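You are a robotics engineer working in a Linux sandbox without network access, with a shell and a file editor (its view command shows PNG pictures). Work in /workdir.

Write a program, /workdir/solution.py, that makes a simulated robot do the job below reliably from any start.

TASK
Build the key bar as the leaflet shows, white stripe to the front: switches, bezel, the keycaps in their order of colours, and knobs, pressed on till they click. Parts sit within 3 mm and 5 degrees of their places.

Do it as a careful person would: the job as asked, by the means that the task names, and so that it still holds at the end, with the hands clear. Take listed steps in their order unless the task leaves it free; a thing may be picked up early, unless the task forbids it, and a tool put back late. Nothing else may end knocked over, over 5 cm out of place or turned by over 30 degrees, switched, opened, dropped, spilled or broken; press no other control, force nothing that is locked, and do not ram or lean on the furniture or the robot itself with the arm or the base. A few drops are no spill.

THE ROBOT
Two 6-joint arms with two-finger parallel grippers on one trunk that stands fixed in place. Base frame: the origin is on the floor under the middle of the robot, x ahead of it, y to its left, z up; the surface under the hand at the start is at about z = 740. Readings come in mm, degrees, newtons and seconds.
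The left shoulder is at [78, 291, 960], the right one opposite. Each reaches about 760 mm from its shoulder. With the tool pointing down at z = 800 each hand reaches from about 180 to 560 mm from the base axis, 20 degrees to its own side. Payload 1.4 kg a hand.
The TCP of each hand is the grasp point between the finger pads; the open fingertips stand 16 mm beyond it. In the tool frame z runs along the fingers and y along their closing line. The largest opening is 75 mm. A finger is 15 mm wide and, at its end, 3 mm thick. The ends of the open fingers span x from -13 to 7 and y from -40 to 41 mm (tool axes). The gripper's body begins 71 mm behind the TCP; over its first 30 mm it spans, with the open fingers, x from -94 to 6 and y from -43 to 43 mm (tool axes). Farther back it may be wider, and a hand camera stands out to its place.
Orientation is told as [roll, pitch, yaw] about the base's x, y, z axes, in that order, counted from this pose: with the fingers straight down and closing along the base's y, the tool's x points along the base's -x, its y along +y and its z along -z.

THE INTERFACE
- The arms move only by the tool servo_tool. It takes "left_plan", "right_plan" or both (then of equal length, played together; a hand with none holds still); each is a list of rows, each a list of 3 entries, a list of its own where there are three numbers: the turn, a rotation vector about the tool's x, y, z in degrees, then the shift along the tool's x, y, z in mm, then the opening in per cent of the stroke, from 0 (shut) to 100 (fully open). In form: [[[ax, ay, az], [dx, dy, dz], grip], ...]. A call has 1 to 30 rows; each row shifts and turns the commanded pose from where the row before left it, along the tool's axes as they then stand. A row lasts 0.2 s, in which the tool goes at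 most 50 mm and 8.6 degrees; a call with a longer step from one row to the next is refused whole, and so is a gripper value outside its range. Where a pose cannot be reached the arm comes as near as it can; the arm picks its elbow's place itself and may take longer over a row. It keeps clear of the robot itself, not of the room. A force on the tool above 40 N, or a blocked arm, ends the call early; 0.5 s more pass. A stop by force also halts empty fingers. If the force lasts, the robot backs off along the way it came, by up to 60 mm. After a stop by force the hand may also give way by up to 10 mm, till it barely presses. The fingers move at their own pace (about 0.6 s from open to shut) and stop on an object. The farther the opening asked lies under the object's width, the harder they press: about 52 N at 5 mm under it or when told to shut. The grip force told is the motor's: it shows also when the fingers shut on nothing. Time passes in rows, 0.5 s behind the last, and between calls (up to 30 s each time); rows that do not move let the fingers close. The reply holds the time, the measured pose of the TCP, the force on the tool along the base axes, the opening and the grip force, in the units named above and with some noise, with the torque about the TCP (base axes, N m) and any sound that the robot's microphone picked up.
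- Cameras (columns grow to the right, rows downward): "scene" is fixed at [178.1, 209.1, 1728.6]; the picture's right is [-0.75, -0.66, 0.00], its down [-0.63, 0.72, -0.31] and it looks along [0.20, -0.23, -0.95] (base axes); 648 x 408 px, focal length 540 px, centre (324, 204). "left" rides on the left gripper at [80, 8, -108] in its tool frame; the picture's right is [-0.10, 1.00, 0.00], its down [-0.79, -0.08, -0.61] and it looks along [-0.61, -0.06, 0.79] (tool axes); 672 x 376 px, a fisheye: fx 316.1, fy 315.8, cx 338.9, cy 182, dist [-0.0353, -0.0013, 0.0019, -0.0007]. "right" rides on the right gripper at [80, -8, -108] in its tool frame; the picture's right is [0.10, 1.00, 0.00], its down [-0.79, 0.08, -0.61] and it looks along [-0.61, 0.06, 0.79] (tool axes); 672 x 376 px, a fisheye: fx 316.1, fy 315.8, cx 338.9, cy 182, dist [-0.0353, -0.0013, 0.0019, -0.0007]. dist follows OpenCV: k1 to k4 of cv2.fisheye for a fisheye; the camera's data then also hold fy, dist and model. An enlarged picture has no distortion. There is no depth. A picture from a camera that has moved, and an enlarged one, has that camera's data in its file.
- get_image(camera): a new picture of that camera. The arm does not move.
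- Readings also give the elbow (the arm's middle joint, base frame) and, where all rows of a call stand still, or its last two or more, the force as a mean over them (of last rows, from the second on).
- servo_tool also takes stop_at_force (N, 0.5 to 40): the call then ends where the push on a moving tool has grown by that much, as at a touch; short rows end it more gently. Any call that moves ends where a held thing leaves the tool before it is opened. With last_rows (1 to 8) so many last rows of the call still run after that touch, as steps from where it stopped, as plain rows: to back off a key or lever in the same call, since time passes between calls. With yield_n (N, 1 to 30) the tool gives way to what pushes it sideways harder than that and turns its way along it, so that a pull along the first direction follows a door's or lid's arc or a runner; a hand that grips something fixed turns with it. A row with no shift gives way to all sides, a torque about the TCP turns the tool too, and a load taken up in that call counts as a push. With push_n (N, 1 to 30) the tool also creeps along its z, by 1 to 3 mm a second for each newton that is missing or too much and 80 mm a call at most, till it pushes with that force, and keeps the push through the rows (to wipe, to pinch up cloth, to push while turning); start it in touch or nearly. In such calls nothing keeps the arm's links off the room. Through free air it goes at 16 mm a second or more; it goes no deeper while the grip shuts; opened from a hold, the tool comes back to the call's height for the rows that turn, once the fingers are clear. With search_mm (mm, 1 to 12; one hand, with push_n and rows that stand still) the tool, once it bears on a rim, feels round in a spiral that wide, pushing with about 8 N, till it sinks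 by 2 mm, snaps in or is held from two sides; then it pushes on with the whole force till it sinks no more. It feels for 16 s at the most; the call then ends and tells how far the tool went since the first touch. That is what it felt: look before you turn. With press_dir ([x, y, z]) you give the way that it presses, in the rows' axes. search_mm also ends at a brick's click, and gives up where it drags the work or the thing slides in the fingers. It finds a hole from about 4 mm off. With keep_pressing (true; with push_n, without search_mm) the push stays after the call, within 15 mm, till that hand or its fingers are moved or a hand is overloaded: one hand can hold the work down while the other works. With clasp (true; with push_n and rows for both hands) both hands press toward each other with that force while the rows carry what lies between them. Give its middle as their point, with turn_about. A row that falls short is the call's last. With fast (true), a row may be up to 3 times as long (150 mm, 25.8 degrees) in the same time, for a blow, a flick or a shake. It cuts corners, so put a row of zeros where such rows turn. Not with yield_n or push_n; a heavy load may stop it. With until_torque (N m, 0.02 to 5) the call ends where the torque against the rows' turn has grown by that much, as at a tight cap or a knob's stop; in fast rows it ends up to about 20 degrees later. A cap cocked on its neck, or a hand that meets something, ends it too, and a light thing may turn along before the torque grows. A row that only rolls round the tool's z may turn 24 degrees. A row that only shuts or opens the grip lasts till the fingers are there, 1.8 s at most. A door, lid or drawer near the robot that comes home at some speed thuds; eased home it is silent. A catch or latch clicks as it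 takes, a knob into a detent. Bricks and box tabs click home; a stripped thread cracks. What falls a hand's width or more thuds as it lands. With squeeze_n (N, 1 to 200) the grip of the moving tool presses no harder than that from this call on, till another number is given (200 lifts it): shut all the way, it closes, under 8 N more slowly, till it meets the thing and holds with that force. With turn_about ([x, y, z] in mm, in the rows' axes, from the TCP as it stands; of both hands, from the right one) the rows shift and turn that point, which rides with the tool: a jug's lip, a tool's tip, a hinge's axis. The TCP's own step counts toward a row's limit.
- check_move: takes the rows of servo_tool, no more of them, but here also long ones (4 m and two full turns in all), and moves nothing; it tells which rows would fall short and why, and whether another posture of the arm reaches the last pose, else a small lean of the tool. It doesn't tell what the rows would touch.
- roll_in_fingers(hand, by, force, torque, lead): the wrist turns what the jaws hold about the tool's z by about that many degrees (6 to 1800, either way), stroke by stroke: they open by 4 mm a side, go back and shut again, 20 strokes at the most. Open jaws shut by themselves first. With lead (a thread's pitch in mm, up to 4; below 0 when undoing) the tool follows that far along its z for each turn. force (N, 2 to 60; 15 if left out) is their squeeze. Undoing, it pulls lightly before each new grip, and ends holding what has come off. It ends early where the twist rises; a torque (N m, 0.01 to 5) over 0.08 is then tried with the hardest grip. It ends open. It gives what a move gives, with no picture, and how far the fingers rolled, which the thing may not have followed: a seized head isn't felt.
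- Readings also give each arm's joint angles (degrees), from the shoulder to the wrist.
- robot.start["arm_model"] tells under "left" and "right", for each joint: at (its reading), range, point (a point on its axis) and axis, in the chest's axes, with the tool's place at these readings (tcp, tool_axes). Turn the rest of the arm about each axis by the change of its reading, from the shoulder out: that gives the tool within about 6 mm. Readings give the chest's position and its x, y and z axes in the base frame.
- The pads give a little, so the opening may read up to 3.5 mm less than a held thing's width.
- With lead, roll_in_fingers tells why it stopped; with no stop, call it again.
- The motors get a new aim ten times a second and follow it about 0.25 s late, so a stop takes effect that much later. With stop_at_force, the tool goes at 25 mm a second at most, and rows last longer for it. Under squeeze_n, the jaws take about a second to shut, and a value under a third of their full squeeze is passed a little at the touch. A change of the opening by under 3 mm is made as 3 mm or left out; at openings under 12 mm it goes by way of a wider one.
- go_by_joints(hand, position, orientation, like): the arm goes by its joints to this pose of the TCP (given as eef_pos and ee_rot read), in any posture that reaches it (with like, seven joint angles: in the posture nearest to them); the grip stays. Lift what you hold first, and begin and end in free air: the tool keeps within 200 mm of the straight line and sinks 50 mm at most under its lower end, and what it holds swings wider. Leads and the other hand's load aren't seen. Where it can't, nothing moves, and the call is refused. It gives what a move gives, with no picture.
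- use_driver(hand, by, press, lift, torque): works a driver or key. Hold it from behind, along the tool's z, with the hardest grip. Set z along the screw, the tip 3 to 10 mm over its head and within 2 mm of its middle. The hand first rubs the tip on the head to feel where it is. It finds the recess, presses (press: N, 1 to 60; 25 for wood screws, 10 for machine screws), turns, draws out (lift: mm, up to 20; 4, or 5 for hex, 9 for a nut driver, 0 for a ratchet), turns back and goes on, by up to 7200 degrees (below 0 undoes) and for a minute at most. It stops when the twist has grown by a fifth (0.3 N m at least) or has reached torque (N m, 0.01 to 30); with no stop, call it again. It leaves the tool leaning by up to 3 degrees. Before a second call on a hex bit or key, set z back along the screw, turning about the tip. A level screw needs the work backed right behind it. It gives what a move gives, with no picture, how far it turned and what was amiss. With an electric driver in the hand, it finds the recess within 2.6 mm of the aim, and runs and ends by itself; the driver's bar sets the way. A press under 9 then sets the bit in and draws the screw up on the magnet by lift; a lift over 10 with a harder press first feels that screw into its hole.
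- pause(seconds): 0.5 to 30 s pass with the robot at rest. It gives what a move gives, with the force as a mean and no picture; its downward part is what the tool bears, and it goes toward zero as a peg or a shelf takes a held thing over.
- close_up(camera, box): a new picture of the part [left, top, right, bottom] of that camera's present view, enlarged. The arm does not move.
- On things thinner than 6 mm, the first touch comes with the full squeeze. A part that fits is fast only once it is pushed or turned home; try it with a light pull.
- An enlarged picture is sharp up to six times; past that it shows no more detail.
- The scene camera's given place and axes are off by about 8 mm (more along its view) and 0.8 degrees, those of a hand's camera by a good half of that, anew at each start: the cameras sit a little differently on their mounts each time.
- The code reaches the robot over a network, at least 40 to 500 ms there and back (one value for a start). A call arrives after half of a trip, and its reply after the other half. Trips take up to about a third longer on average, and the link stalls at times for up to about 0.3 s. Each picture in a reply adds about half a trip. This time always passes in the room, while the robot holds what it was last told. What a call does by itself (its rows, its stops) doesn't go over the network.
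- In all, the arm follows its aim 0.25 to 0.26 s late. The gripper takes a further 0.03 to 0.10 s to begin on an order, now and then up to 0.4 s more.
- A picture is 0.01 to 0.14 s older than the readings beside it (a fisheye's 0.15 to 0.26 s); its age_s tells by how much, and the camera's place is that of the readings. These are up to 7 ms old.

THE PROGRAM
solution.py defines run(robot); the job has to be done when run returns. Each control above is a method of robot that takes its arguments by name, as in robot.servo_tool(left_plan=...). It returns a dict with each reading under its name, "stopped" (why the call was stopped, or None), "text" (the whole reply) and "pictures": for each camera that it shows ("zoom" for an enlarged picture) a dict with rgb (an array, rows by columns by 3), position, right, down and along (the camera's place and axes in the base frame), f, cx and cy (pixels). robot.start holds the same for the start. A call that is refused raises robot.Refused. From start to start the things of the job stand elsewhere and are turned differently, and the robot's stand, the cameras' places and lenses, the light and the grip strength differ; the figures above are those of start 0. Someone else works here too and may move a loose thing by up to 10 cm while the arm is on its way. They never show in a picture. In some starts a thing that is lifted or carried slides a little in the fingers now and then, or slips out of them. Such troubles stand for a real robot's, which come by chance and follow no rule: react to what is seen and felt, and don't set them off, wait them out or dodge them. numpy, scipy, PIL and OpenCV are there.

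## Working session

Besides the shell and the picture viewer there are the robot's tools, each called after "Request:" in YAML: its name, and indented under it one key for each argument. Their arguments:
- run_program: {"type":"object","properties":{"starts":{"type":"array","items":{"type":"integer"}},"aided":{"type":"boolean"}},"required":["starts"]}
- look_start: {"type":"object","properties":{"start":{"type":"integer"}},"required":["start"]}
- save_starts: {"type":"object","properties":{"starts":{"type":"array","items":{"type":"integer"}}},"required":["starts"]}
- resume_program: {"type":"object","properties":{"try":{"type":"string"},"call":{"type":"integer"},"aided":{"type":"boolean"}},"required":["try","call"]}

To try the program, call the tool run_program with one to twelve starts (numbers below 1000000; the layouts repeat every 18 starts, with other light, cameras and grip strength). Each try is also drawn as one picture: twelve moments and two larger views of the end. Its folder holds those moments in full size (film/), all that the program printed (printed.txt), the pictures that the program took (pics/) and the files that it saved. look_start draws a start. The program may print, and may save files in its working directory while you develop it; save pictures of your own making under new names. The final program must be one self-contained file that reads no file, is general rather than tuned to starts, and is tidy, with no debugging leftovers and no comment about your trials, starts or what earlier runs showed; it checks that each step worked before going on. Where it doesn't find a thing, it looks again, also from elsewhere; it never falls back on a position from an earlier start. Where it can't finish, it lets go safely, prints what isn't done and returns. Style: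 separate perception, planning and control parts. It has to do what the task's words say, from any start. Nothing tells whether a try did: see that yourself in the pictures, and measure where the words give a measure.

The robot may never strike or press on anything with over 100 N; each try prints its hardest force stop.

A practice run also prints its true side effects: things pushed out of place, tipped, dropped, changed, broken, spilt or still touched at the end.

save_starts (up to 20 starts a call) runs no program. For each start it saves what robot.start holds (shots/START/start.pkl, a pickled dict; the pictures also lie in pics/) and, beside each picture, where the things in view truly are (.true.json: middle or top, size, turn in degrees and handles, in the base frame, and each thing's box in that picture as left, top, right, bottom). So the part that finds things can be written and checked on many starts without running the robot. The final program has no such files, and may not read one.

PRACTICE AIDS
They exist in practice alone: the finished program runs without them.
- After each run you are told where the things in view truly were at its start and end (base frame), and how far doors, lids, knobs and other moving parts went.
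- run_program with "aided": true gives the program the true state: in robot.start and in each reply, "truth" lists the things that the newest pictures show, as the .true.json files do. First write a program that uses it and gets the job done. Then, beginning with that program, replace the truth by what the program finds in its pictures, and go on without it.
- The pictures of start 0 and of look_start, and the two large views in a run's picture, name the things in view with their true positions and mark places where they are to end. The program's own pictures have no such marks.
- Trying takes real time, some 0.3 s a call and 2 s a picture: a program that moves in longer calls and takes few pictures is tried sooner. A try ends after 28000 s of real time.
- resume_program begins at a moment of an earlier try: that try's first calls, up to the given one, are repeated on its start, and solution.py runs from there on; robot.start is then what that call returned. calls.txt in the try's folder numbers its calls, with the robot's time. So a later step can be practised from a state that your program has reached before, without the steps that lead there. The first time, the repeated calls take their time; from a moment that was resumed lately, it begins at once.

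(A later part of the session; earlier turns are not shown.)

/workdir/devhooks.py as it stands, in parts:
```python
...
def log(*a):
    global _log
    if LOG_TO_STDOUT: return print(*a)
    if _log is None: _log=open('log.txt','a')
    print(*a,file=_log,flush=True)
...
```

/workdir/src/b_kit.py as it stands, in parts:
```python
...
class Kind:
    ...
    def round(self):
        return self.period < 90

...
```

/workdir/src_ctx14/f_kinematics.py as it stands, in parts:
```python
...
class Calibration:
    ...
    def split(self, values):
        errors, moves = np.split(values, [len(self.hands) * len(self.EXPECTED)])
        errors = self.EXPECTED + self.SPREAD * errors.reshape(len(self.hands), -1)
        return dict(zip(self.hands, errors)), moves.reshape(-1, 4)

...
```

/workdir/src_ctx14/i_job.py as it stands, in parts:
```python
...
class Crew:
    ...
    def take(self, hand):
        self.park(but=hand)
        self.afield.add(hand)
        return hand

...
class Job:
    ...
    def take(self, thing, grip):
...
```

View /workdir/runs/062_start188/film.png

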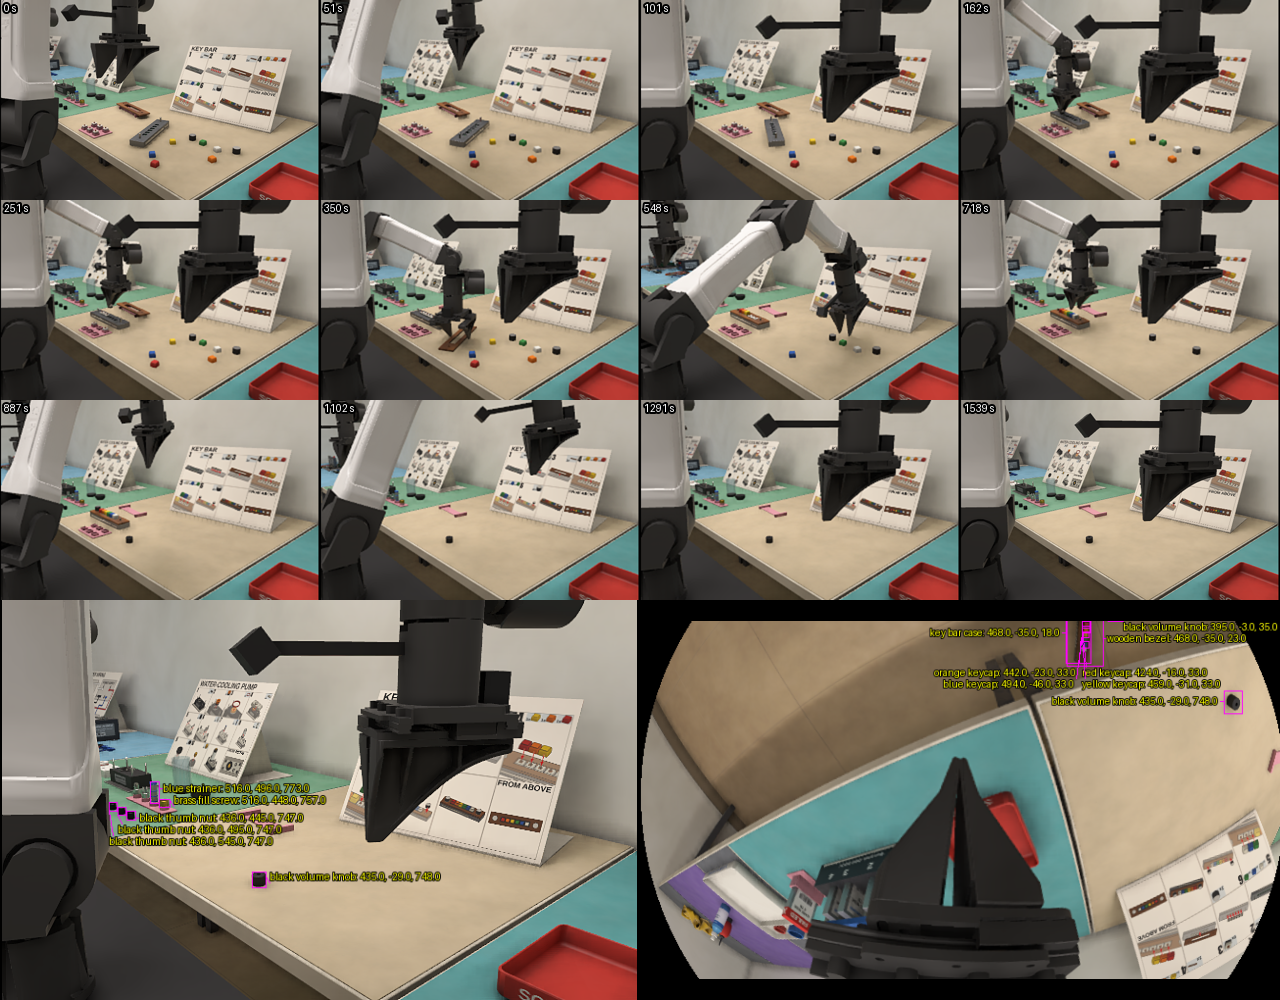

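```bash
cd /workdir; sed -n '1396,1580p' runs/062_start188/log.txt | grep -v '^ *>\|^      [0-9]* *[0-9.]* [lr] n[0-9]* .*w 0.0 $' | cut -c1-200 | grep -v 'stripe\|-> None' | tail -100
```

```text
   seen [486.5 182. ] 740.0 case -> case 0.89 1196 1
   seen [486.5  179.75] 740.0 case -> case 0.91 1136 1
      877.9 r n8 [ 327.7 -211.3  975.2] F [1. 1. 0.] w 0.6 
   seen [489.59 219.51] 740.0 case -> case 0.93 1197 1
      880.4 r n4 [ 337.1 -133.6 1004.2] F [-0. -2. -1.] w 0.6 
   seen [482.5  200.61] 740.0 case -> case 0.94 1150 1
      884.5 r n12 [ 418.3 -123.2  922.6] F [0. 0. 0.] w 0.6 
      887.4 r n9 [ 413.5 -150.9 1004.3] F [-2. -2. -2.] w 0.6 
   seen [489.5  205.25] 740.0 case -> case 0.91 1212 0
      890.1 r n5 [ 524.  -255.5 1003.6] F [-4.  0. -2.] w 0.6 
      892.5 r n6 [ 359.7 -274.9  978.1] F [2. 1. 1.] w 0.6 
   seen [488.75 206.  ] 740.0 case -> case 0.92 1155 1
   bottom case [479.38 183.52 765.54] 743.2 740.7
   bottom case [478.36 184.34 764.37] 741.7 740.3
   bottom white keycap [509.89 119.77 722.4 ] 713.6 713.6
   bottom case [473.02 180.83 763.78] 741.4 740.7
   bottom case [479.84 178.89 762.13] 740.1 741.0
   bottom case [475.85 179.66 763.99] 741.9 740.9
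   bottom case [479.87 179.98 763.13] 741.4 741.4
   bottom knob [476.44 260.71 778.92] 770.9 765.5
   bottom knob [478.14 266.06 779.82] 771.8 765.4
   bottom white keycap [475.1  133.31 778.23] 771.4 771.4
   edge 0.2 333.49781828305237
THING case [481.42 183.35 760.  ] yaw -90.2 tilt 0.0 740.0
      898.4 r n8 [ 318.8  -23.8 1007.3] F [0. 1. 2.] w 0.6 
   seen [490.25 211.25] 740.0 case -> case 0.95 1103 1
   seen [426.5  -24.25] 740.0 switch -> knob 0.82 126 0
   seen [500.   155.75] 740.0 switch -> white keycap 0.96 84 1
   seen [505.08 299.63] 740.0 switch -> knob 0.68 112 0
      915.8 r n6 [ 471.5 -115.7  985.7] F [-2. -0. -0.] w 0.6 
   seen [488.75 209.  ] 740.0 case -> case 0.93 1219 0
   seen [492.5  160.25] 740.0 switch -> white keycap 0.91 87 1
   seen [498.5  313.25] 740.0 switch -> knob 0.85 76 176
      923.7 r n7 [ 583.9 -300.9  936.8] F [-3.  0. -0.] w 0.6 
      933.9 r n7 [ 434.1 -316.2  997.6] F [3. 0. 1.] w 0.6 
      951.3 r n5 [ 277.4 -341.5 1002.1] F [1. 1. 0.] w 0.6 
   seen [429.13 -24.63] 740.0 switch -> knob 0.75 114 3
      953.6 r n4 [ 270.7 -422.3  966.8] F [-0.  1.  0.] w 0.6 
   seen [502.25 281.75] 740.0 switch -> knob 0.81 125 0
   seen [503.75 121.25] 740.0 switch -> white keycap 0.77 77 1
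   seen [505.25 261.5 ] 740.0 switch -> knob 0.74 116 1
   bottom white keycap [475.82 134.84 777.55] 770.8 768.1
   bottom case [479.38 183.52 765.54] 743.2 741.0
   bottom case [478.36 184.34 764.37] 741.7 740.6
   bottom white keycap [479.83 133.79 776.42] 769.6 768.1
   bottom case [480.92 183.65 762.46] 740.6 741.4
   bottom case [474.92 181.69 766.35] 744.1 741.1
   bottom white keycap [509.89 119.77 722.4 ] 713.6 713.6
   bottom case [473.02 180.83 763.78] 741.4 740.9
   bottom case [479.84 178.89 762.13] 740.1 741.3
   bottom case [475.85 179.66 763.99] 741.9 741.2
   bottom knob [425.44 -23.45 749.61] 741.6 737.4
   bottom case [479.87 179.98 763.13] 741.4 741.6
   bottom knob [480.43 262.69 776.68] 768.1 766.5
   bottom knob [476.93 258.69 779.48] 771.5 767.1
   bottom knob [476.44 260.71 778.92] 770.9 767.1
   bottom knob [478.14 266.06 779.82] 771.8 767.1
   bottom white keycap [475.1  133.31 778.23] 771.4 768.0
   bottom white keycap [475.09 139.33 779.67] 772.8 768.0
   bottom knob [476.08 266.11 779.17] 771.0 767.0
   bottom knob [427.06 -26.96 749.69] 741.1 736.8
   bottom knob [471.4  256.78 783.81] 775.8 767.1
   edge 0.2 333.49781828305237
THING knob [426.46 -23.23 740.  ] yaw -178.7 tilt 0.0 740.0
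THING knob [480.96 264.37 783.07] yaw -144.7 tilt 176.4 766.5180068797647
THING case [481.42 183.35 760.  ] yaw -90.2 tilt 0.0 740.0
work spot [481.42 183.35 760.  ] yaw -90.2 tilt 0.0 0.1 stay 0.1
SEAT 14 knob 975.0
   rivals [0.45 0.63 0.67 0.5 ]
   located case [-4.36 -3.92  2.51 -0.09  0.44 -0.19] 0.81 443
   inspect knob [-0.03  0.   -0.22 -0.   -0.04  0.04] 0.01 2 bar 0.8
PLAN 50.3 stage [401.73 262.41 756.55] yaw 89.9 tilt 176.4
TAKE knob [480.96 264.37 783.07] yaw -144.7 tilt 176.4 left x 0 tilt 30 joints [ 10.21  34.09 110.02  14.7  111.32  41.29]
      994.0 l n22 [484.  257.7 818.5] F [ 2. -0. -1.] w 35.0 
   located knob [ 2.86 -2.73  1.38 -2.63 -2.15  9.8 ] 1.0 54
      997.1 l n11 [486.4 255.1 787.9] F [1. 0. 0.] w 35.0 
      trim [-1.62  0.8  -2.48] [-1.19  0.46 -3.42]
   located knob [-1.21 -2.79 -0.71  0.89 -0.38  0.04] 1.0 36
   pick miss [-0.39  3.6  -1.65  0.03  0.03 -0.1 ]
      1000.1 l n10 [486.6 251.5 788.4] F [ 0.  0. -0.] w 35.0 
      trim [-0.18  0.01 -1.11] [-1.1   0.46 -2.86]
   located knob [ 0.15  0.85 -0.35 -0.05  0.22  0.  ] 1.0 35
   pick miss [-0.32 -0.77 -0.78 -0.03  0.09 -0.4 ]
      1001.8 l n1 [486.7 251.5 788.4] F [ 1. -0.  1.] w 20.7 
      1003.0 l n3 [471.1 255.5 798.2] F [ 0. -0. -5.] w 20.5 
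   hoist short 20.8
   held [ 0.1   0.01 -0.02 -0.08 -0.6   0.04] 0.85 43 
      1009.3 l n27 [400.7 248.4 798.6] F [-0. -3.  4.] w 20.7 ['heard: thud, thud']
   held [ 1.45  0.04 -0.26 -0.38 -7.45  0.29] 0.69 35 SLID
      1012.3 l n10 [408.7 255.7 786.2] F [-4.  2. 20.] w 20.7 
      trim [ 0.6 -4.1 -1. ] [-1.9   2.52  0.5 ]
   held [-0.07  0.01 -0.02  0.15  0.27 -0.07] 0.72 37 
   set down [ 0.15 -4.21 24.32 -1.19  0.09  0.69] 19.8
SETBACK the knob did not come down on the table
      1014.2 l n4 [405.1 254.6 805.6] F [-0. -0. -6.] w 20.5 
      1016.6 l n7 [387.7 210.4 797.7] F [-1. -2.  6.] w 20.5 
   held [-0.12 -0.03 -0.07 -0.24 -1.58  0.21] 0.71 35 
      1019.4 l n9 [390.  207.9 786.7] F [-6.  1. 24.] w 20.5 
      trim [ 6.74 -5.38 -1.  ] [-4.4   5.02  1.  ]
   held [ 0.08  0.02 -0.07  0.02  0.35  0.09] 0.66 34 
```

```bash
cd /workdir; cat > /tmp/h.py <<'EOF'
import glob,re,collections,numpy as np
d=collections.defaultdict(list)
for f in sorted(glob.glob('runs/05[2-9]_*/log.txt')+glob.glob('runs/06*/log.txt')):
    kind=None; L=open(f).read().splitlines()
    for i,l in enumerate(L):
        if l.startswith('TAKE'): kind=re.match(r'TAKE (.*?) \[',l).group(1).split()[-1]; take=l
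        if 'hoist short' in l:
            v=float(l.split()[-1]); d[kind].append(v)
            if v>8.5 and kind!='case': print(f,take[:110],'|',L[i-1].strip()[:70],v)
for k,v in d.items(): print(k,len(v),np.percentile(v,[0,5,50,95,99,100]).round(1))
EOF
python3 /tmp/h.py; n=$(grep -n 'stopped\|force' runs/062_start186/log.txt | head -1 | cut -d: -f1); sed -n "$((n-22)),$((n+12))p" runs/062_start186/log.txt | grep -v '^ *>' | cut -c1-260
```

```text
runs/054_start1003/log.txt TAKE bezel [606.68 143.12 752.6 ] yaw -68.0 tilt 0.0 left x -80.3 tilt 20 joints [ 10.82  60.46  63.44  40.1   | 494.6 l n3 [574.3 215.8 796.3] F [ 0. -0. -1.] w 42.7 8.6
runs/054_start1003/log.txt TAKE knob [641.87  15.13 740.  ] yaw -131.1 tilt 0.0 right x 0 tilt 48 joints [27.92 74.28 51.05  8.12 85.2  - | 973.2 r n3 [634.7  18.1 792.8] F [ 2.  1. -2.] w 20.6 12.9
runs/054_start77/log.txt TAKE bezel [670.72 189.54 752.6 ] yaw -98.1 tilt 0.0 left x -80.3 tilt 40 joints [ 2.31 66.24 59.32 15.38 86.4 | 467.6 l n3 [661.7 278.3 786.8] F [ 1. -0. -1.] w 42.7 9.5
runs/054_start77/log.txt TAKE knob [642.68 -74.5  740.  ] yaw -144.8 tilt 0.0 right x 0 tilt 40 joints [ 23.68  69.62  54.63  18.4  101 | 752.2 r n3 [631.4 -68.5 785.6] F [ 0.  1. -1.] w 20.5 11.4
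runs/054_start79/log.txt TAKE bezel [553.61 305.16 752.6 ] yaw -95.3 tilt 0.0 left x 0 tilt 0 joints [  4.99  62.06  61.64  57.5   90.0 | 324.0 l n3 [553.  301.5 793.5] F [ 1. -0. -1.] w 47.0 8.7
runs/054_start79/log.txt TAKE green keycap [530.66  23.38 740.  ] yaw -33.9 tilt 0.0 left x 0 tilt 20 joints [30.74 66.73 54.44 39.96 8 | 504.4 l n3 [523.7  18.3 784.8] F [ 0.  0. -1.] w 17.2 9.5
runs/054_start79/log.txt TAKE knob [646.12 -86.36 740.  ] yaw -164.0 tilt 0.0 right x 0 tilt 40 joints [20.79 69.74 55.3  16.37 92.92   | 680.4 r n3 [631.8 -92.  782.3] F [ 2.  1. -1.] w 21.0 10.9
runs/054_start82/log.txt TAKE bezel [666.87 374.44 752.6 ] yaw -95.6 tilt 0.0 left x 80.3 tilt 30 joints [ 0.54 68.3  51.55 31.49 87.83 | 295.5 l n3 [643.6 284.1 793.5] F [ 1.  1. -1.] w 42.6 11.5
runs/054_start82/log.txt TAKE knob [641.85  20.17 740.  ] yaw -22.7 tilt 0.0 left x 0 tilt 48 joints [ 29.55  70.29  58.29   6.89 105.9 | 620.6 l n3 [619.4  11.9 787.4] F [ 1. -0. -2.] w 20.5 9.4
runs/054_start84/log.txt TAKE bezel [665.61  32.58 752.6 ] yaw -95.4 tilt 0.0 right x 80.3 tilt 48 joints [ 28.42  73.62  48.4   16.82  | 301.1 r n3 [654.3 -32.4 806.5] F [ 2.  1. -2.] w 42.6 11.6
runs/054_start85/log.txt TAKE bezel [594.34 141.23 752.6 ] yaw -71.2 tilt 0.0 left x -80.3 tilt 20 joints [10.87 58.11 68.27 37.13 99.7 | 684.3 l n3 [567.  213.5 795.5] F [ 1.  0. -2.] w 42.6 8.7
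runs/054_start85/log.txt TAKE knob [564.71 -69.08 740.  ] yaw -50.8 tilt 0.0 right x 0 tilt 30 joints [ 28.86  66.26  57.32  37.42 111. | 947.9 r n3 [561.7 -57.  790.4] F [ 2. -0. -1.] w 20.8 10.5
runs/054_start85/log.txt TAKE knob [652.07 -73.24 740.  ] yaw -162.7 tilt 0.0 right x 0 tilt 40 joints [21.88 72.59 50.25 18.72 92.69   | 1023.1 r n3 [647.6 -68.5 792.6] F [ 0.  1. -2.] w 20.5 9.6
runs/054_start90/log.txt TAKE bezel [582.1  161.15 752.6 ] yaw -97.7 tilt 0.0 left x -80.3 tilt 20 joints [ 6.3  64.29 58.38 38.98 89.7 | 375.6 l n3 [578.8 248.8 788.2] F [ 0. -0. -2.] w 42.6 10.3
runs/054_start90/log.txt TAKE knob [602.28 -76.51 740.  ] yaw -147.9 tilt 0.0 right x 0 tilt 30 joints [ 24.44  67.53  54.75  30.77 101 | 714.1 r n3 [588.6 -69.  787.2] F [-1. -0. -1.] w 20.5 10.9
runs/054_start94/log.txt TAKE bezel [579.76 205.47 752.6 ] yaw -99.8 tilt 0.0 left x -80.3 tilt 20 joints [ 2.25 60.88 62.63 37.47 87.7 | 364.6 l n3 [579.8 288.1 789.6] F [-2. -1. -2.] w 42.5 9.2
runs/055_start106/log.txt TAKE knob [ 726.05 -144.35  740.  ] yaw -169.8 tilt 0.0 right x 0 tilt 51 joints [14.18 79.52 41.46  9.03 93.0 | 777.2 r n3 [ 711.1 -149.5  780.4] F [ 4.  0. -0.] w 20.9 9.7
runs/055_start108/log.txt TAKE knob [602.43 -76.08 740.  ] yaw -130.6 tilt 0.0 right x 0 tilt 30 joints [ 24.44  67.45  54.91  30.27 100 | 576.9 r n3 [589.3 -66.4 787.5] F [ 0.  0. -1.] w 20.7 11.8
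runs/055_start111/log.txt TAKE knob [ 592.42 -153.83  740.  ] yaw -179.7 tilt 0.0 right x 0 tilt 30 joints [ 19.51  66.84  54.31  39.05  | 768.7 r n3 [ 582.2 -167.4  783.2] F [ 0.  1. -1.] w 20.2 8.8
runs/055_start113/log.txt TAKE bezel [669.71 189.42 752.6 ] yaw -98.0 tilt 0.0 left x -80.3 tilt 40 joints [ 2.49 66.05 59.53 15.38 86.7 | 357.0 l n3 [659.2 277.6 788.2] F [ 0. -1. -1.] w 42.4 8.8
runs/055_start113/log.txt TAKE knob [641.09 -75.26 740.  ] yaw -155.5 tilt 0.0 right x 0 tilt 40 joints [23.25 68.73 56.78 16.53 98.64 1 | 687.5 r n3 [628.7 -72.4 787. ] F [-0. -0. -2.] w 20.4 9.4
runs/055_start117/log.txt TAKE bezel [739.72  17.69 752.6 ] yaw -95.6 tilt 0.0 left x -80.3 tilt 57 joints [ 19.37  85.04  30.8    8.7   | 523.5 l n3 [734.6  98.2 798.2] F [ 3. -0. -2.] w 42.9 11.9
runs/055_start117/log.txt TAKE blue keycap [ 532.78 -155.75  740.  ] yaw -165.1 tilt 0.0 right x 0 tilt 0 joints [12.41 66.34 55.98 58.7 | 715.2 r n3 [ 537.7 -150.6  779.8] F [-0. -0. -2.] w 17.4 9.8
runs/055_start117/log.txt TAKE knob [ 577.41 -236.27  740.  ] yaw -8.7 tilt 0.0 right x 0 tilt 0 joints [  3.    71.63  44.78  64.65  90 | 808.7 r n3 [ 582.8 -228.7  782.7] F [-1.  0. -0.] w 21.1 9.8
runs/055_start121/log.txt TAKE knob [564.13 -65.26 740.  ] yaw -139.8 tilt 0.0 right x 0 tilt 30 joints [ 29.23  66.25  57.16  37.33 111 | 535.6 r n3 [562.9 -58.1 791.4] F [ 1.  0. -0.] w 20.8 9.8
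runs/055_start121/log.txt TAKE knob [651.86 -72.61 740.  ] yaw -163.0 tilt 0.0 right x 0 tilt 40 joints [22.02 72.48 50.27 18.84 92.93   | 605.1 r n3 [647.8 -69.1 794. ] F [ 2.  1. -1.] w 20.7 9.5
runs/055_start94/log.txt TAKE knob [575.3 -78.6 740. ] yaw -156.5 tilt 0.0 right x 0 tilt 30 joints [ 26.7   64.1   61.17  30.02 105.81 | 697.5 r n3 [562.5 -71.8 785.6] F [-1.  0. -2.] w 20.8 9.2
runs/056_start114/log.txt TAKE bezel [657.48 122.9  752.6 ] yaw -69.7 tilt 0.0 left x -80.3 tilt 30 joints [ 13.23  66.74  53.13  35.38  | 482.5 l n3 [617.7 199.1 787.6] F [-2.  1. -2.] w 42.5 10.8
runs/056_start114/log.txt TAKE knob [ 679.54 -153.32  740.  ] yaw -169.7 tilt 0.0 right x 0 tilt 40 joints [14.02 72.05 49.64 19.26 92.3 | 749.8 r n3 [ 663.6 -159.4  778.6] F [-0. -0. -0.] w 20.8 13.4
runs/056_start114/log.txt TAKE knob [ 691.88 -106.86  740.  ] yaw -178.4 tilt 0.0 right x 0 tilt 48 joints [17.35 72.59 53.29  7.02 90.4 | 827.8 r n3 [ 673.6 -112.   778.9] F [-0. -0. -1.] w 21.0 12.9
runs/056_start116/log.txt TAKE bezel [617.31 222.23 752.6 ] yaw -97.1 tilt 0.0 left x -80.3 tilt 30 joints [-0.31 59.77 67.11 24.18 86.5 | 360.2 l n3 [631.6 303.7 800.7] F [-0. -0. -2.] w 42.6 11.1
runs/056_start118/log.txt TAKE knob [651.13 -71.72 740.  ] yaw -147.1 tilt 0.0 right x 0 tilt 48 joints [ 24.73  68.45  61.67   5.32 105 | 937.5 r n3 [635.6 -81.9 776.3] F [ 0. -1. -2.] w 20.6 10.7
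runs/056_start118/log.txt TAKE knob [643.31  17.22 740.  ] yaw -48.8 tilt 0.0 left x 0 tilt 48 joints [24.98 69.46 60.5   3.55 83.22 -5. | 1010.3 l n3 [621.9  11.5 786.5] F [ 1. -0. -1.] w 20.8 12.2
runs/056_start122/log.txt TAKE knob [609.18 -33.19 740.  ] yaw -138.7 tilt 0.0 right x 0 tilt 40 joints [ 30.42  70.3   53.04  23.26 110 | 584.6 r n3 [591.2 -40.2 782.1] F [-0. -1. -2.] w 20.3 9.8
runs/056_start123/log.txt TAKE green keycap [445.49  -2.54 740.  ] yaw 134.9 tilt 0.0 right x 0 tilt 0 joints [ 43.37  61.33  65.57  54. | 513.8 r n3 [440.7  -1.1 780.7] F [ 0.  1. -2.] w 17.3 8.6
runs/056_start124/log.txt TAKE orange keycap [ 677.54 -141.74  740.  ] yaw 179.5 tilt 0.0 right x 0 tilt 48 joints [ 17.38  67.75  63.86 | 482.1 r n3 [ 663.9 -151.2  778.1] F [ 0. -0. -1.] w 17.1 10.5
runs/056_start124/log.txt TAKE yellow keycap [647.51 -78.51 740.  ] yaw -157.6 tilt 0.0 right x 0 tilt 40 joints [20.65 69.6  55.45 15.6 | 559.6 r n3 [636.7 -88.4 780.8] F [ 1. -0. -1.] w 17.1 9.2
runs/056_start124/log.txt TAKE knob [ 725.26 -138.54  740.  ] yaw -171.7 tilt 0.0 right x 0 tilt 51 joints [14.88 79.13 41.97  8.79 95.0 | 835.1 r n3 [ 712.6 -150.8  779.4] F [-2. -1. -0.] w 21.0 12.0
runs/056_start125/log.txt TAKE bezel [538.45 265.66 752.6 ] yaw -98.9 tilt 0.0 left x 0 tilt 0 joints [ 10.02  60.26  65.97  55.19  90.0 | 366.5 l n3 [531.8 265.4 791.9] F [-0.  0. -2.] w 47.0 9.4
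runs/056_start131/log.txt TAKE orange keycap [ 589.52 -204.17  740.  ] yaw -6.3 tilt 0.0 right x 0 tilt 20 joints [11.26 64.9  58.25 38. | 591.0 r n3 [ 584.8 -201.1  780.6] F [-0. -0. -1.] w 17.2 9.7
runs/056_start135/log.txt TAKE switch [540.53 -10.98 752.3 ] yaw 7.8 tilt 0.0 right x 0 tilt 30 joints [ 33.43  62.67  61.76  29.02 102. | 399.8 r n3 [538.   -4.6 797.6] F [-0.  0. -1.] w 13.4 9.4
runs/056_start135/log.txt TAKE switch [401.69  65.52 744.6 ] yaw -135.2 tilt 0.0 right x 0 tilt 0 joints [41.95 68.34 50.44 62.06 89.48  | 810.4 r n3 [406.7  74.4 790.6] F [-0. -0. -1.] w 13.6 8.8
runs/056_start135/log.txt TAKE bezel [739.46  16.88 752.6 ] yaw -95.8 tilt 0.0 left x -80.3 tilt 57 joints [ 19.42  85.59  30.47   8.69  | 848.8 l n3 [733.4  97.5 800.2] F [ 3. -2. -1.] w 42.7 13.5
runs/057_start126/log.txt TAKE bezel [581.55 159.17 752.6 ] yaw -97.9 tilt 0.0 left x -80.3 tilt 20 joints [ 6.65 64.1  58.23 39.08 89.7 | 338.8 l n3 [574.8 246.2 784.7] F [-0.  0. -2.] w 42.6 11.9
runs/057_start127/log.txt TAKE bezel [531.11 -19.39 752.6 ] yaw -82.9 tilt 0.0 left x -80.3 tilt 20 joints [ 29.22  59.52  65.08  40.1   | 268.6 l n3 [509.8  59.8 791.2] F [ 1.  0. -3.] w 42.8 9.5
runs/057_start129/log.txt TAKE bezel [623.06 223.   752.6 ] yaw -87.2 tilt 0.0 left x -80.3 tilt 20 joints [ 0.49 66.5  52.1  42.51 91.4 | 363.4 l n3 [612.6 295.7 794.3] F [ 0.  1. -2.] w 42.6 10.1
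runs/057_start129/log.txt TAKE knob [ 652.81 -105.33  740.  ] yaw -161.8 tilt 0.0 right x 0 tilt 40 joints [18.56 71.23 51.5  18.27 90.2 | 705.0 r n3 [ 644.1 -119.4  776.1] F [ 1. -0. -1.] w 20.9 10.2
runs/057_start139/log.txt TAKE knob [562.22 -66.17 740.  ] yaw -148.5 tilt 0.0 right x 0 tilt 30 joints [ 28.82  63.49  62.97  31.89 109 | 607.5 r n3 [560.8 -59.6 787.8] F [ 0. -0. -0.] w 20.5 10.8
runs/057_start139/log.txt TAKE knob [650.22 -74.1  740.  ] yaw -148.4 tilt 0.0 right x 0 tilt 40 joints [21.98 71.34 52.61 17.65 93.24   | 673.3 r n3 [645.8 -70.9 788.8] F [-0. -1. -1.] w 20.9 13.9
runs/057_start149/log.txt TAKE bezel [669.65 189.31 752.6 ] yaw -98.3 tilt 0.0 left x -80.3 tilt 40 joints [ 2.43 66.66 58.99 15.48 86.4 | 381.2 l n3 [659.1 277.1 783.8] F [-3.  0. -1.] w 42.6 12.9
runs/057_start151/log.txt TAKE knob [646.09 -87.68 740.  ] yaw -165.5 tilt 0.0 right x 0 tilt 40 joints [21.05 69.86 55.1  16.41 94.     | 1012.1 r n3 [632.2 -92.8 780.7] F [-1.  0.  0.] w 21.1 10.3
runs/057_start153/log.txt TAKE bezel [742.36  15.08 752.6 ] yaw -95.7 tilt 0.0 left x -80.3 tilt 57 joints [ 19.61  89.07  23.86  11.97  | 1172.1 l n3 [728.9  96.8 790.3] F [ 2. -0. -1.] w 42.6 20.7
runs/057_start153/log.txt TAKE blue keycap [497.73 -59.99 740.  ] yaw -62.9 tilt 0.0 right x 0 tilt 0 joints [24.26 68.35 51.63 61.01 89 | 1352.6 r n3 [493.  -50.  780.4] F [-0. -2. -1.] w 17.4 9.6
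runs/057_start157/log.txt TAKE knob [562.23 -63.97 740.  ] yaw -141.6 tilt 0.0 right x 0 tilt 30 joints [ 29.41  66.72  56.23  38.66 112 | 596.8 r n3 [560.8 -57.5 790.1] F [ 0. -0. -1.] w 20.8 9.5
runs/057_start167/log.txt TAKE bezel [670.97 189.33 752.6 ] yaw -98.2 tilt 0.0 left x -80.3 tilt 40 joints [ 2.36 66.54 58.83 15.53 86.3 | 399.2 l n3 [662.9 277.8 784.4] F [ 0. -1. -1.] w 42.6 10.8
runs/057_start167/log.txt TAKE knob [640.86 -74.19 740.  ] yaw -154.3 tilt 0.0 right x 0 tilt 40 joints [23.11 68.61 57.3  15.92 97.85   | 876.0 r n3 [628.7 -70.8 786.9] F [ 0.  0. -2.] w 20.4 10.3
runs/057_start171/log.txt TAKE switch [540.66 -13.96 752.3 ] yaw -82.2 tilt 0.0 right x 0 tilt 30 joints [ 33.27  62.34  62.45  28.7  10 | 380.7 r n3 [536.4  -3.1 795.6] F [ 1. -1. -2.] w 14.2 8.6
runs/057_start171/log.txt TAKE switch [513.06 -72.57 744.6 ] yaw 105.6 tilt 0.0 right x 0 tilt 0 joints [22.15 68.06 51.32 61.66 89.8  9 | 468.7 r n3 [517.1 -65.8 788.7] F [ 1. -0. -1.] w 13.4 9.3
runs/057_start171/log.txt TAKE bezel [737.76  15.96 752.6 ] yaw -95.8 tilt 0.0 left x -80.3 tilt 57 joints [ 19.61  85.    31.84   8.    | 507.5 l n3 [732.5  99.4 801.1] F [ 3. -2. -1.] w 42.6 13.5
runs/060_start126/log.txt TAKE knob [605.34 -76.03 740.  ] yaw -156.9 tilt 0.0 right x 0 tilt 30 joints [23.97 67.27 55.34 29.51 97.32 1 | 973.9 r n3 [591.3 -69.6 786. ] F [-1. -0. -1.] w 20.9 11.0
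runs/061_start94/log.txt TAKE knob [578.36 -75.28 740.  ] yaw -158.3 tilt 0.0 right x 0 tilt 30 joints [ 26.8   65.01  59.53  31.26 106 | 964.2 r n3 [564.3 -71.2 787.1] F [ 1.  0. -1.] w 20.2 8.7
runs/062_start180/log.txt TAKE bezel [579.87 159.66 752.6 ] yaw -97.6 tilt 0.0 left x -80.3 tilt 20 joints [ 6.69 62.99 59.49 38.66 89.7 | 373.9 l n3 [575.3 248.  787.9] F [ 4. -1. -1.] w 42.6 10.0
runs/062_start186/log.txt TAKE switch [558.51 220.88 752.3 ] yaw -123.1 tilt 0.0 left x 0 tilt 10 joints [ 8.07 67.38 49.57 59.89 99.24  | 381.4 l n3 [548.6 217.4 795.5] F [ 1. -0.  0.] w 13.3 8.9
runs/062_start186/log.txt TAKE bezel [657.95 121.07 752.6 ] yaw -69.8 tilt 0.0 left x -80.3 tilt 30 joints [ 13.59  67.94  51.71  35.83  | 420.7 l n3 [612.8 198.  785.5] F [-2.  0. -1.] w 42.7 12.0
runs/062_start186/log.txt TAKE knob [ 679.76 -155.48  740.  ] yaw 173.5 tilt 0.0 right x 0 tilt 40 joints [14.25 71.96 49.95 19.17 93.76 | 678.2 r n3 [ 659.4 -157.5  778.9] F [-0.  0. -1.] w 20.3 12.8
runs/062_start186/log.txt TAKE knob [ 539.28 -152.97  740.  ] yaw -164.8 tilt 0.0 right x 0 tilt 0 joints [12.63 66.24 55.03 59.65 90.16 | 782.9 r n3 [ 521.2 -155.7  782.2] F [ 0.  0. -2.] w 20.7 9.8
runs/062_start187/log.txt TAKE knob [644.55 -83.89 740.  ] yaw -150.3 tilt 0.0 right x 0 tilt 40 joints [21.44 69.33 54.92 16.86 94.03   | 1108.2 r n3 [634.6 -93.2 780. ] F [-0. -0. -1.] w 20.7 11.8
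runs/062_start188/log.txt TAKE knob [ 609.03 -293.58  740.  ] yaw -21.3 tilt 0.0 right x 0 tilt 20 joints [ 1.41 67.88 51.48 41.92 92.93 | 804.1 r n3 [ 609.2 -290.6  787. ] F [ 1. -0. -2.] w 20.9 10.8
runs/062_start188/log.txt TAKE knob [480.96 264.37 783.07] yaw -144.7 tilt 176.4 left x 0 tilt 30 joints [ 10.21  34.09 110.02  14.7  11 | 1003.0 l n3 [471.1 255.5 798.2] F [ 0. -0. -5.] w 20.5 20.8
runs/062_start189/log.txt TAKE bezel [737.03  13.23 752.6 ] yaw -96.0 tilt 0.0 left x -80.3 tilt 57 joints [ 19.83  84.98  31.52   8.23  | 708.8 l n3 [730.5  96.2 797.8] F [ 2. -1. -2.] w 42.6 15.7
runs/062_start190/log.txt TAKE bezel [662.34 376.75 752.6 ] yaw -95.3 tilt 0.0 left x 80.3 tilt 30 joints [ 0.32 66.63 54.62 30.06 87.6  | 354.9 l n3 [643.6 284.4 793.1] F [-0. -0. -1.] w 42.6 9.0
runs/062_start191/log.txt TAKE bezel [615.64 129.54 752.6 ] yaw -93.5 tilt 0.0 left x -80.3 tilt 30 joints [ 9.86 61.2  66.16 24.   93.2 | 365.3 l n3 [615.4 211.9 787.1] F [ 0. -0. -1.] w 42.6 14.4
keycap 454 [-6.9  0.1  3.5  7.6  9.3 10.5]
case 83 [ 5.2  7.  11.8 23.2 24.5 25.7]
switch 399 [-4.4 -0.3  2.4  6.8  8.6  9.4]
bezel 112 [ 0.1  2.9  6.5 12.4 15.6 20.7]
knob 180 [-21.4   1.3   6.4  11.8  13.5  20.8]
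   bar 0.98 310 SIGHT [-0.34 -0.75  3.68  0.68 -0.14 -0.07] F 1.0
   aim [0.25 0.25]
      313.2 l n9 [394.2   3.2 784.9] F [1. 0. 5.] w 13.5 
      trim [ 0.4   0.15 -0.  ] [-1.67 -0.93 -1.99]
   held [ 0.13  0.31  0.31  0.49  1.07 -3.61] 0.62 54 
   bar 0.94 291 SIGHT [ 1.14  0.72  5.76 -0.03 -0.18  0.3 ] F 4.6
   farther 0.64
   aim [0.   0.25]
      316.3 l n9 [393.    4.7 782.7] F [-1. -0.  5.] w 13.5 
      trim [-0.44 -0.43 -0.  ] [-1.45 -0.72 -1.99]
   held [ 0.12  0.33  0.3   0.55  1.24 -3.59] 0.76 53 
   bar 0.98 309 SIGHT [ 0.04 -0.64  3.19  0.2  -0.21  0.28] F 4.8
      318.3 l n3 [392.7   4.8 782.4] F [1. 0. 8.] w 13.5 
      319.6 l n3 [392.3   4.8 781.6] F [-2.  1. 12.] w 13.5 
      321.0 l n3 [391.9   4.7 780.8] F [ 1. -1. 19.] w 13.5 
      322.3 l n3 [391.5   5.  779.9] F [ 0.  0. 24.] w 13.3 
      323.6 l n3 [390.5   6.7 777.7] F [-1. -1. 30.] w 13.5 
      325.1 l n3 [393.2   5.6 778.2] F [ 0. -0. -1.] w 13.5 ['heard: snap', 'stopped in row 3 (left hand): the force on the tool passed its limit at 51 N (the readings are from after the stop); the commanded pose is now the measured one']
      326.2 l n2 [393.4   5.2 778. ] F [-1.  1.  5.] w 13.5 
      327.5 l n2 [393.1   5.4 777.5] F [0. 0. 1.] w 23.6 
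      328.8 l n3 [390.    9.9 799.2] F [-1. -0. -0.] w 23.6 
   inspect switch [-0.48 -0.04  0.9  -0.52  0.15  0.94] 0.99 131 bar 0.95
SEAT 4 switch 328.8
PLAN 1.0 last [399.99 -19.1  759.33] yaw 90.1 tilt 0.2
TAKE switch [538.83 190.59 752.3 ] yaw -123.1 tilt 0.0 left x 0 tilt 0 joints [ 8.59 69.14 47.45 64.51 90.18 65.45]
      331.3 l n5 [390.7  10.5 856.9] F [ 0. -0. -0.] w 27.5 
      338.2 l n26 [530.7 192.  803.4] F [ 2. -0.  0.] w 27.5 
   located switch [-2.71 -0.22  0.34 -0.43  0.25  1.01] 0.91 126
```

```bash
cd /workdir; grep -n 'SETBACK\|SEAT\|TAKE\|THING switch' runs/062_start187/log.txt | cut -c1-170 | sed -n 1,60p
```

```text
235:THING switch [413.8  313.49 752.3 ] yaw -99.0 tilt 0.0 752.6
236:THING switch [419.45 349.05 752.3 ] yaw -98.9 tilt 0.0 752.6
237:THING switch [451.26 307.47 752.3 ] yaw -99.0 tilt 0.0 752.6
238:THING switch [456.87 343.04 752.3 ] yaw -9.0 tilt 0.0 752.6
239:THING switch [444.03 271.95 752.3 ] yaw 171.0 tilt 0.0 752.6
243:THING switch [392.01 249.68 748.19] yaw 122.7 tilt 93.6 740.0
251:SEAT 0 switch 84.6
253:TAKE switch [413.8  313.49 752.3 ] yaw -99.0 tilt 0.0 left x 0 tilt 0 joints [-0.24 42.   99.31 39.78 90.32 -9.23]
274:SETBACK the case is not where it was
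438:THING switch [417.6  351.27 752.3 ] yaw 171.0 tilt 0.0 752.6
439:THING switch [449.15 309.67 752.3 ] yaw -99.0 tilt 0.0 752.6
440:THING switch [454.83 345.19 752.3 ] yaw -98.9 tilt 0.0 752.6
442:THING switch [442.52 272.46 752.3 ] yaw 171.1 tilt 0.0 752.6
443:THING switch [312.11 410.3  744.6 ] yaw -75.1 tilt 0.0 740.0
448:THING switch [393.34 250.25 747.92] yaw -77.6 tilt 82.7 740.0
451:SEAT 0 switch 217.8
460:TAKE switch [417.6  351.27 752.3 ] yaw 171.0 tilt 0.0 left x 0 tilt 0 joints [ -5.65  42.97  97.43  40.65  90.43 -14.62]
517:SEAT 1 switch 276.3
519:TAKE switch [449.15 309.67 752.3 ] yaw -99.0 tilt 0.0 left x 0 tilt 0 joints [ 0.29 48.5  87.11 45.47 90.31 -8.74]
562:SEAT 2 switch 306.2
564:TAKE switch [454.83 345.19 752.3 ] yaw -98.9 tilt 0.0 left x 0 tilt 0 joints [ -4.38  49.85  84.5   46.71  90.4  -13.32]
612:SEAT 3 switch 339.3
614:TAKE switch [442.52 272.46 752.3 ] yaw 171.1 tilt 0.0 left x 0 tilt 0 joints [ 11.66  39.46 104.06  37.59  90.09 -87.26]
662:SEAT 4 switch 368.2
664:TAKE switch [312.11 410.3  744.6 ] yaw -75.1 tilt 0.0 left x 0 tilt 0 joints [-13.38  22.9  135.43  22.64  90.56 -88.51]
708:SEAT 5 switch 396.3
710:TAKE switch [393.34 250.25 747.92] yaw -77.6 tilt 82.7 left x 0 tilt 0 joints [  8.87  40.09 104.79  36.24  90.15   7.26]
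731:SETBACK the fingers shut at 10.8 mm, not on the switch
735:SEAT 5 switch 418.3
737:TAKE switch [394.26 247.72 747.7 ] yaw -46.6 tilt 86.1 left x 0 tilt 10 joints [  9.93  32.58 116.91  21.72  91.43   7.38]
748:SETBACK the fingers shut at 10.6 mm, not on the switch
752:SEAT 5 switch 433.2
754:TAKE switch [392.66 248.19 750.3 ] yaw -45.9 tilt 86.2 left x 0 tilt 10 joints [  9.89  31.91 117.25  22.05  91.49   7.71]
770:SETBACK the fingers shut at 10.6 mm, not on the switch
891:THING switch [391.76 245.52 748.26] yaw 106.1 tilt 97.7 740.0
894:SEAT 5 switch 545.9
897:TAKE switch [391.76 245.52 748.26] yaw 106.1 tilt 97.7 left x 0 tilt 0 joints [  9.62  40.69 105.5   34.94  90.13   8.14]
927:TAKE switch [449.15 195.21 747.99] yaw 9.3 tilt 96.0 left x 0 tilt 40 joints [ 23.04  32.17 129.58 -14.01 113.29  31.13]
962:TAKE switch [444.69 200.57 744.6 ] yaw -83.2 tilt 0.0 left x 0 tilt 0 joints [ 21.06  46.47  93.14  41.51  89.91 -62.15]
1000:SEAT 6 bezel 640.9
1002:TAKE bezel [548.91 306.66 752.6 ] yaw -95.7 tilt 0.0 left x 0 tilt 0 joints [  5.07  60.33  64.59  56.17  90.22 -90.61]
1018:SETBACK the left arm stopped in row 3 (left hand): the held thing left the tool; the commanded pose is now the measured one
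1142:SEAT 6 bezel 719.5
1145:TAKE bezel [549.74 307.02 752.6 ] yaw -94.3 tilt 0.0 left x 0 tilt 0 joints [-5.48 62.75 59.74 58.58 90.41 80.24]
1190:SEAT 7 red keycap 759.4
1192:TAKE red keycap [479.08  39.15 740.  ] yaw -171.0 tilt 0.0 left x 0 tilt 10 joints [ 33.73  63.81  59.13  51.3   82.34 -46.83]
1228:SEAT 8 orange keycap 784.0
1231:TAKE orange keycap [559.08 -30.29 740.  ] yaw 8.6 tilt 0.0 right x 0 tilt 30 joints [ 30.48  64.24  60.97  27.46 100.28  19.37]
1272:TAKE orange keycap [468.73  19.86 740.  ] yaw -29.5 tilt 0.0 left x 0 tilt 0 joints [29.92 64.22 59.68 57.19 89.72 90.4 ]
1307:SEAT 9 yellow keycap 852.8
1310:TAKE yellow keycap [510.67 -40.69 740.  ] yaw 25.2 tilt 0.0 right x 0 tilt 20 joints [30.36 60.7  65.63 34.56 91.3   5.02]
1341:TAKE yellow keycap [423.87 -25.35 740.  ] yaw 45.7 tilt 0.0 left x 0 tilt 0 joints [37.27 63.91 60.22 56.93 89.59 82.99]
1382:SEAT 10 green keycap 918.6
1384:TAKE green keycap [529.98  24.79 740.  ] yaw -33.9 tilt 0.0 left x 0 tilt 20 joints [30.85 66.35 54.97 39.8  88.68 -2.82]
1424:TAKE green keycap [491.09  61.79 740.  ] yaw 60.4 tilt 0.0 left x 0 tilt 0 joints [24.41 64.49 59.2  57.44 89.83 84.76]
1468:SEAT 11 blue keycap 980.5
1470:TAKE blue keycap [311.92  41.21 740.  ] yaw 27.5 tilt 0.0 left x 0 tilt 0 joints [ 48.38  45.29  96.42  39.24  89.41 -14.12]
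1506:SEAT 12 white keycap 1004.1
1509:TAKE white keycap [ 441.5 -152.6  740. ] yaw -107.2 tilt 0.0 right x 0 tilt 10 joints [20.42 46.15 93.18 33.6  95.74 37.2 ]
1564:SEAT 13 knob 1045.9
```

```bash
cd /workdir; grep -H '^THING' runs/04*/log.txt runs/05*/log.txt runs/06*/log.txt | grep -v ' 740.0$\| 752.6$' | cut -c1-150; cat > /tmp/h.py <<'EOF'
import glob,re,collections,numpy as np
# sightings over the bar in later surveys
for f in sorted(glob.glob('runs/05[0-9]_*/log.txt')+glob.glob('runs/06*/log.txt')):
    L=open(f).read().splitlines(); seat=0; buf=[]
    for l in L:
        if l.startswith('SEAT'): seat=int(l.split()[1]); buf=[]
        m=re.match(r'\s+seen \[\s*([-\d.]+)\s+([-\d.]+)\s*\] \S+ .*-> (.*) ([\d.]+) (\d+) (\d+)$',l)
        if m and m.group(3) not in('None','case','bezel'): buf.append((float(m.group(1)),float(m.group(2)),m.group(3),float(m.group(4)),int(m.group(5)),int(m.group(6))))
        if l.startswith('THING case') and seat>0:
            x,y=map(float,re.search(r'\[(.*?)\]',l).group(1).split()[:2])
            for b in buf:
                if abs(b[0]-x-10)<40 and abs(b[1]-y)<140 and b[5]>25 and b[3]>=0.7: print(f[5:-8],'seat',seat,round(b[0]-x),round(b[1]-y),b[2:])
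            buf=[]
EOF
python3 /tmp/h.py
```

```text
runs/040_start27/log.txt:THING switch [470.6   -2.27 757.98] yaw 4.5 tilt 94.1 749.9592646702337
runs/041_start27/log.txt:THING switch [470.8   -2.06 758.47] yaw 25.4 tilt 94.3 750.17692451826
runs/043_start23/log.txt:THING switch [565.3   57.77 753.58] yaw 67.0 tilt 94.8 745.3943424963686
runs/043_start27/log.txt:THING switch [470.3   -2.31 758.45] yaw 15.3 tilt 94.2 750.2929646044441
runs/047_start31/log.txt:THING switch [399.65 214.52 756.74] yaw 151.8 tilt 93.7 747.9519566662523
runs/047_start41/log.txt:THING knob [ 328.67 -252.38  760.76] yaw -2.8 tilt 79.1 750.0243494967511
runs/047_start48/log.txt:THING knob [374.81  76.49 763.43] yaw -89.6 tilt 105.9 748.570426657421
runs/047_start48/log.txt:THING knob [ 549.79 -251.41  758.61] yaw -53.0 tilt 0.0 758.6149084528015
runs/048_start51/log.txt:THING knob [ 592.69 -146.44  773.39] yaw -1.0 tilt 42.5 766.0057086641201
runs/048_start51/log.txt:THING knob [ 592.69 -146.44  773.39] yaw -1.0 tilt 42.5 766.0057086641201
runs/048_start64/log.txt:THING knob [399.54 187.09 766.92] yaw -21.1 tilt 105.8 752.0739371864022
runs/054_start1003/log.txt:THING switch [407.62 216.5  753.83] yaw 75.7 tilt 96.4 745.7155245738119
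runs/054_start94/log.txt:THING yellow keycap [367.64  41.44 788.18] yaw -79.2 tilt 165.8 773.0302836442246
runs/056_start119/log.txt:THING switch [393.19 -18.91 767.32] yaw 91.5 tilt 145.5 757.4947189596178
runs/056_start131/log.txt:THING switch [517.16 145.55 753.66] yaw -102.5 tilt 78.6 745.8034941022645
runs/056_start135/log.txt:THING switch [470.94  -5.91 755.31] yaw 11.7 tilt 93.9 747.2150663366832
runs/056_start135/log.txt:THING switch [471.24  -5.66 756.07] yaw 19.2 tilt 94.2 747.8671129857701
runs/057_start153/log.txt:THING switch [466.85 -14.57 754.75] yaw -57.9 tilt 94.1 746.326162015234
runs/057_start153/log.txt:THING switch [469.93 -15.59 755.11] yaw -50.0 tilt 96.2 746.567559236396
runs/057_start169/log.txt:THING switch [389.12 246.37 755.31] yaw 55.5 tilt 94.7 747.0347293189287
runs/062_start188/log.txt:THING knob [480.96 264.37 783.07] yaw -144.7 tilt 176.4 766.5180068797647
runs/062_start189/log.txt:THING switch [468.78 -10.49 754.09] yaw 5.1 tilt 94.9 746.0236584560665
054_start94 seat 9 11 -8 ('yellow keycap', 0.9, 59, 58)
054_start94 seat 9 10 -3 ('yellow keycap', 0.92, 61, 74)
054_start94 seat 9 -5 -9 ('yellow keycap', 0.7, 54, 58)
054_start94 seat 9 10 36 ('yellow keycap', 0.82, 78, 144)
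054_start94 seat 9 0 51 ('yellow keycap', 0.91, 82, 166)
054_start94 seat 9 3 40 ('yellow keycap', 0.97, 88, 74)
054_start94 seat 9 -4 18 ('switch', 0.79, 95, 52)
056_start119 seat 5 4 -51 ('switch', 0.76, 91, 145)
057_start126 seat 7 41 10 ('red keycap', 0.72, 69, 95)
057_start126 seat 7 38 11 ('red keycap', 0.95, 89, 94)
057_start126 seat 7 39 0 ('red keycap', 1.0, 79, 95)
057_start126 seat 7 41 3 ('red keycap', 0.86, 65, 95)
057_start126 seat 7 2 -61 ('switch', 0.7, 84, 45)
057_start126 seat 7 44 7 ('red keycap', 0.71, 81, 95)
057_start126 seat 7 41 8 ('red keycap', 0.85, 84, 94)
057_start126 seat 7 5 58 ('knob', 0.76, 94, 43)
057_start126 seat 7 42 -1 ('red keycap', 1.0, 78, 95)
057_start126 seat 7 43 1 ('red keycap', 0.83, 64, 94)
062_start182 seat 6 1 -59 ('switch', 0.74, 87, 31)
062_start182 seat 7 1 41 ('switch', 0.72, 105, 49)
062_start188 seat 14 17 130 ('knob', 0.85, 76, 176)
```

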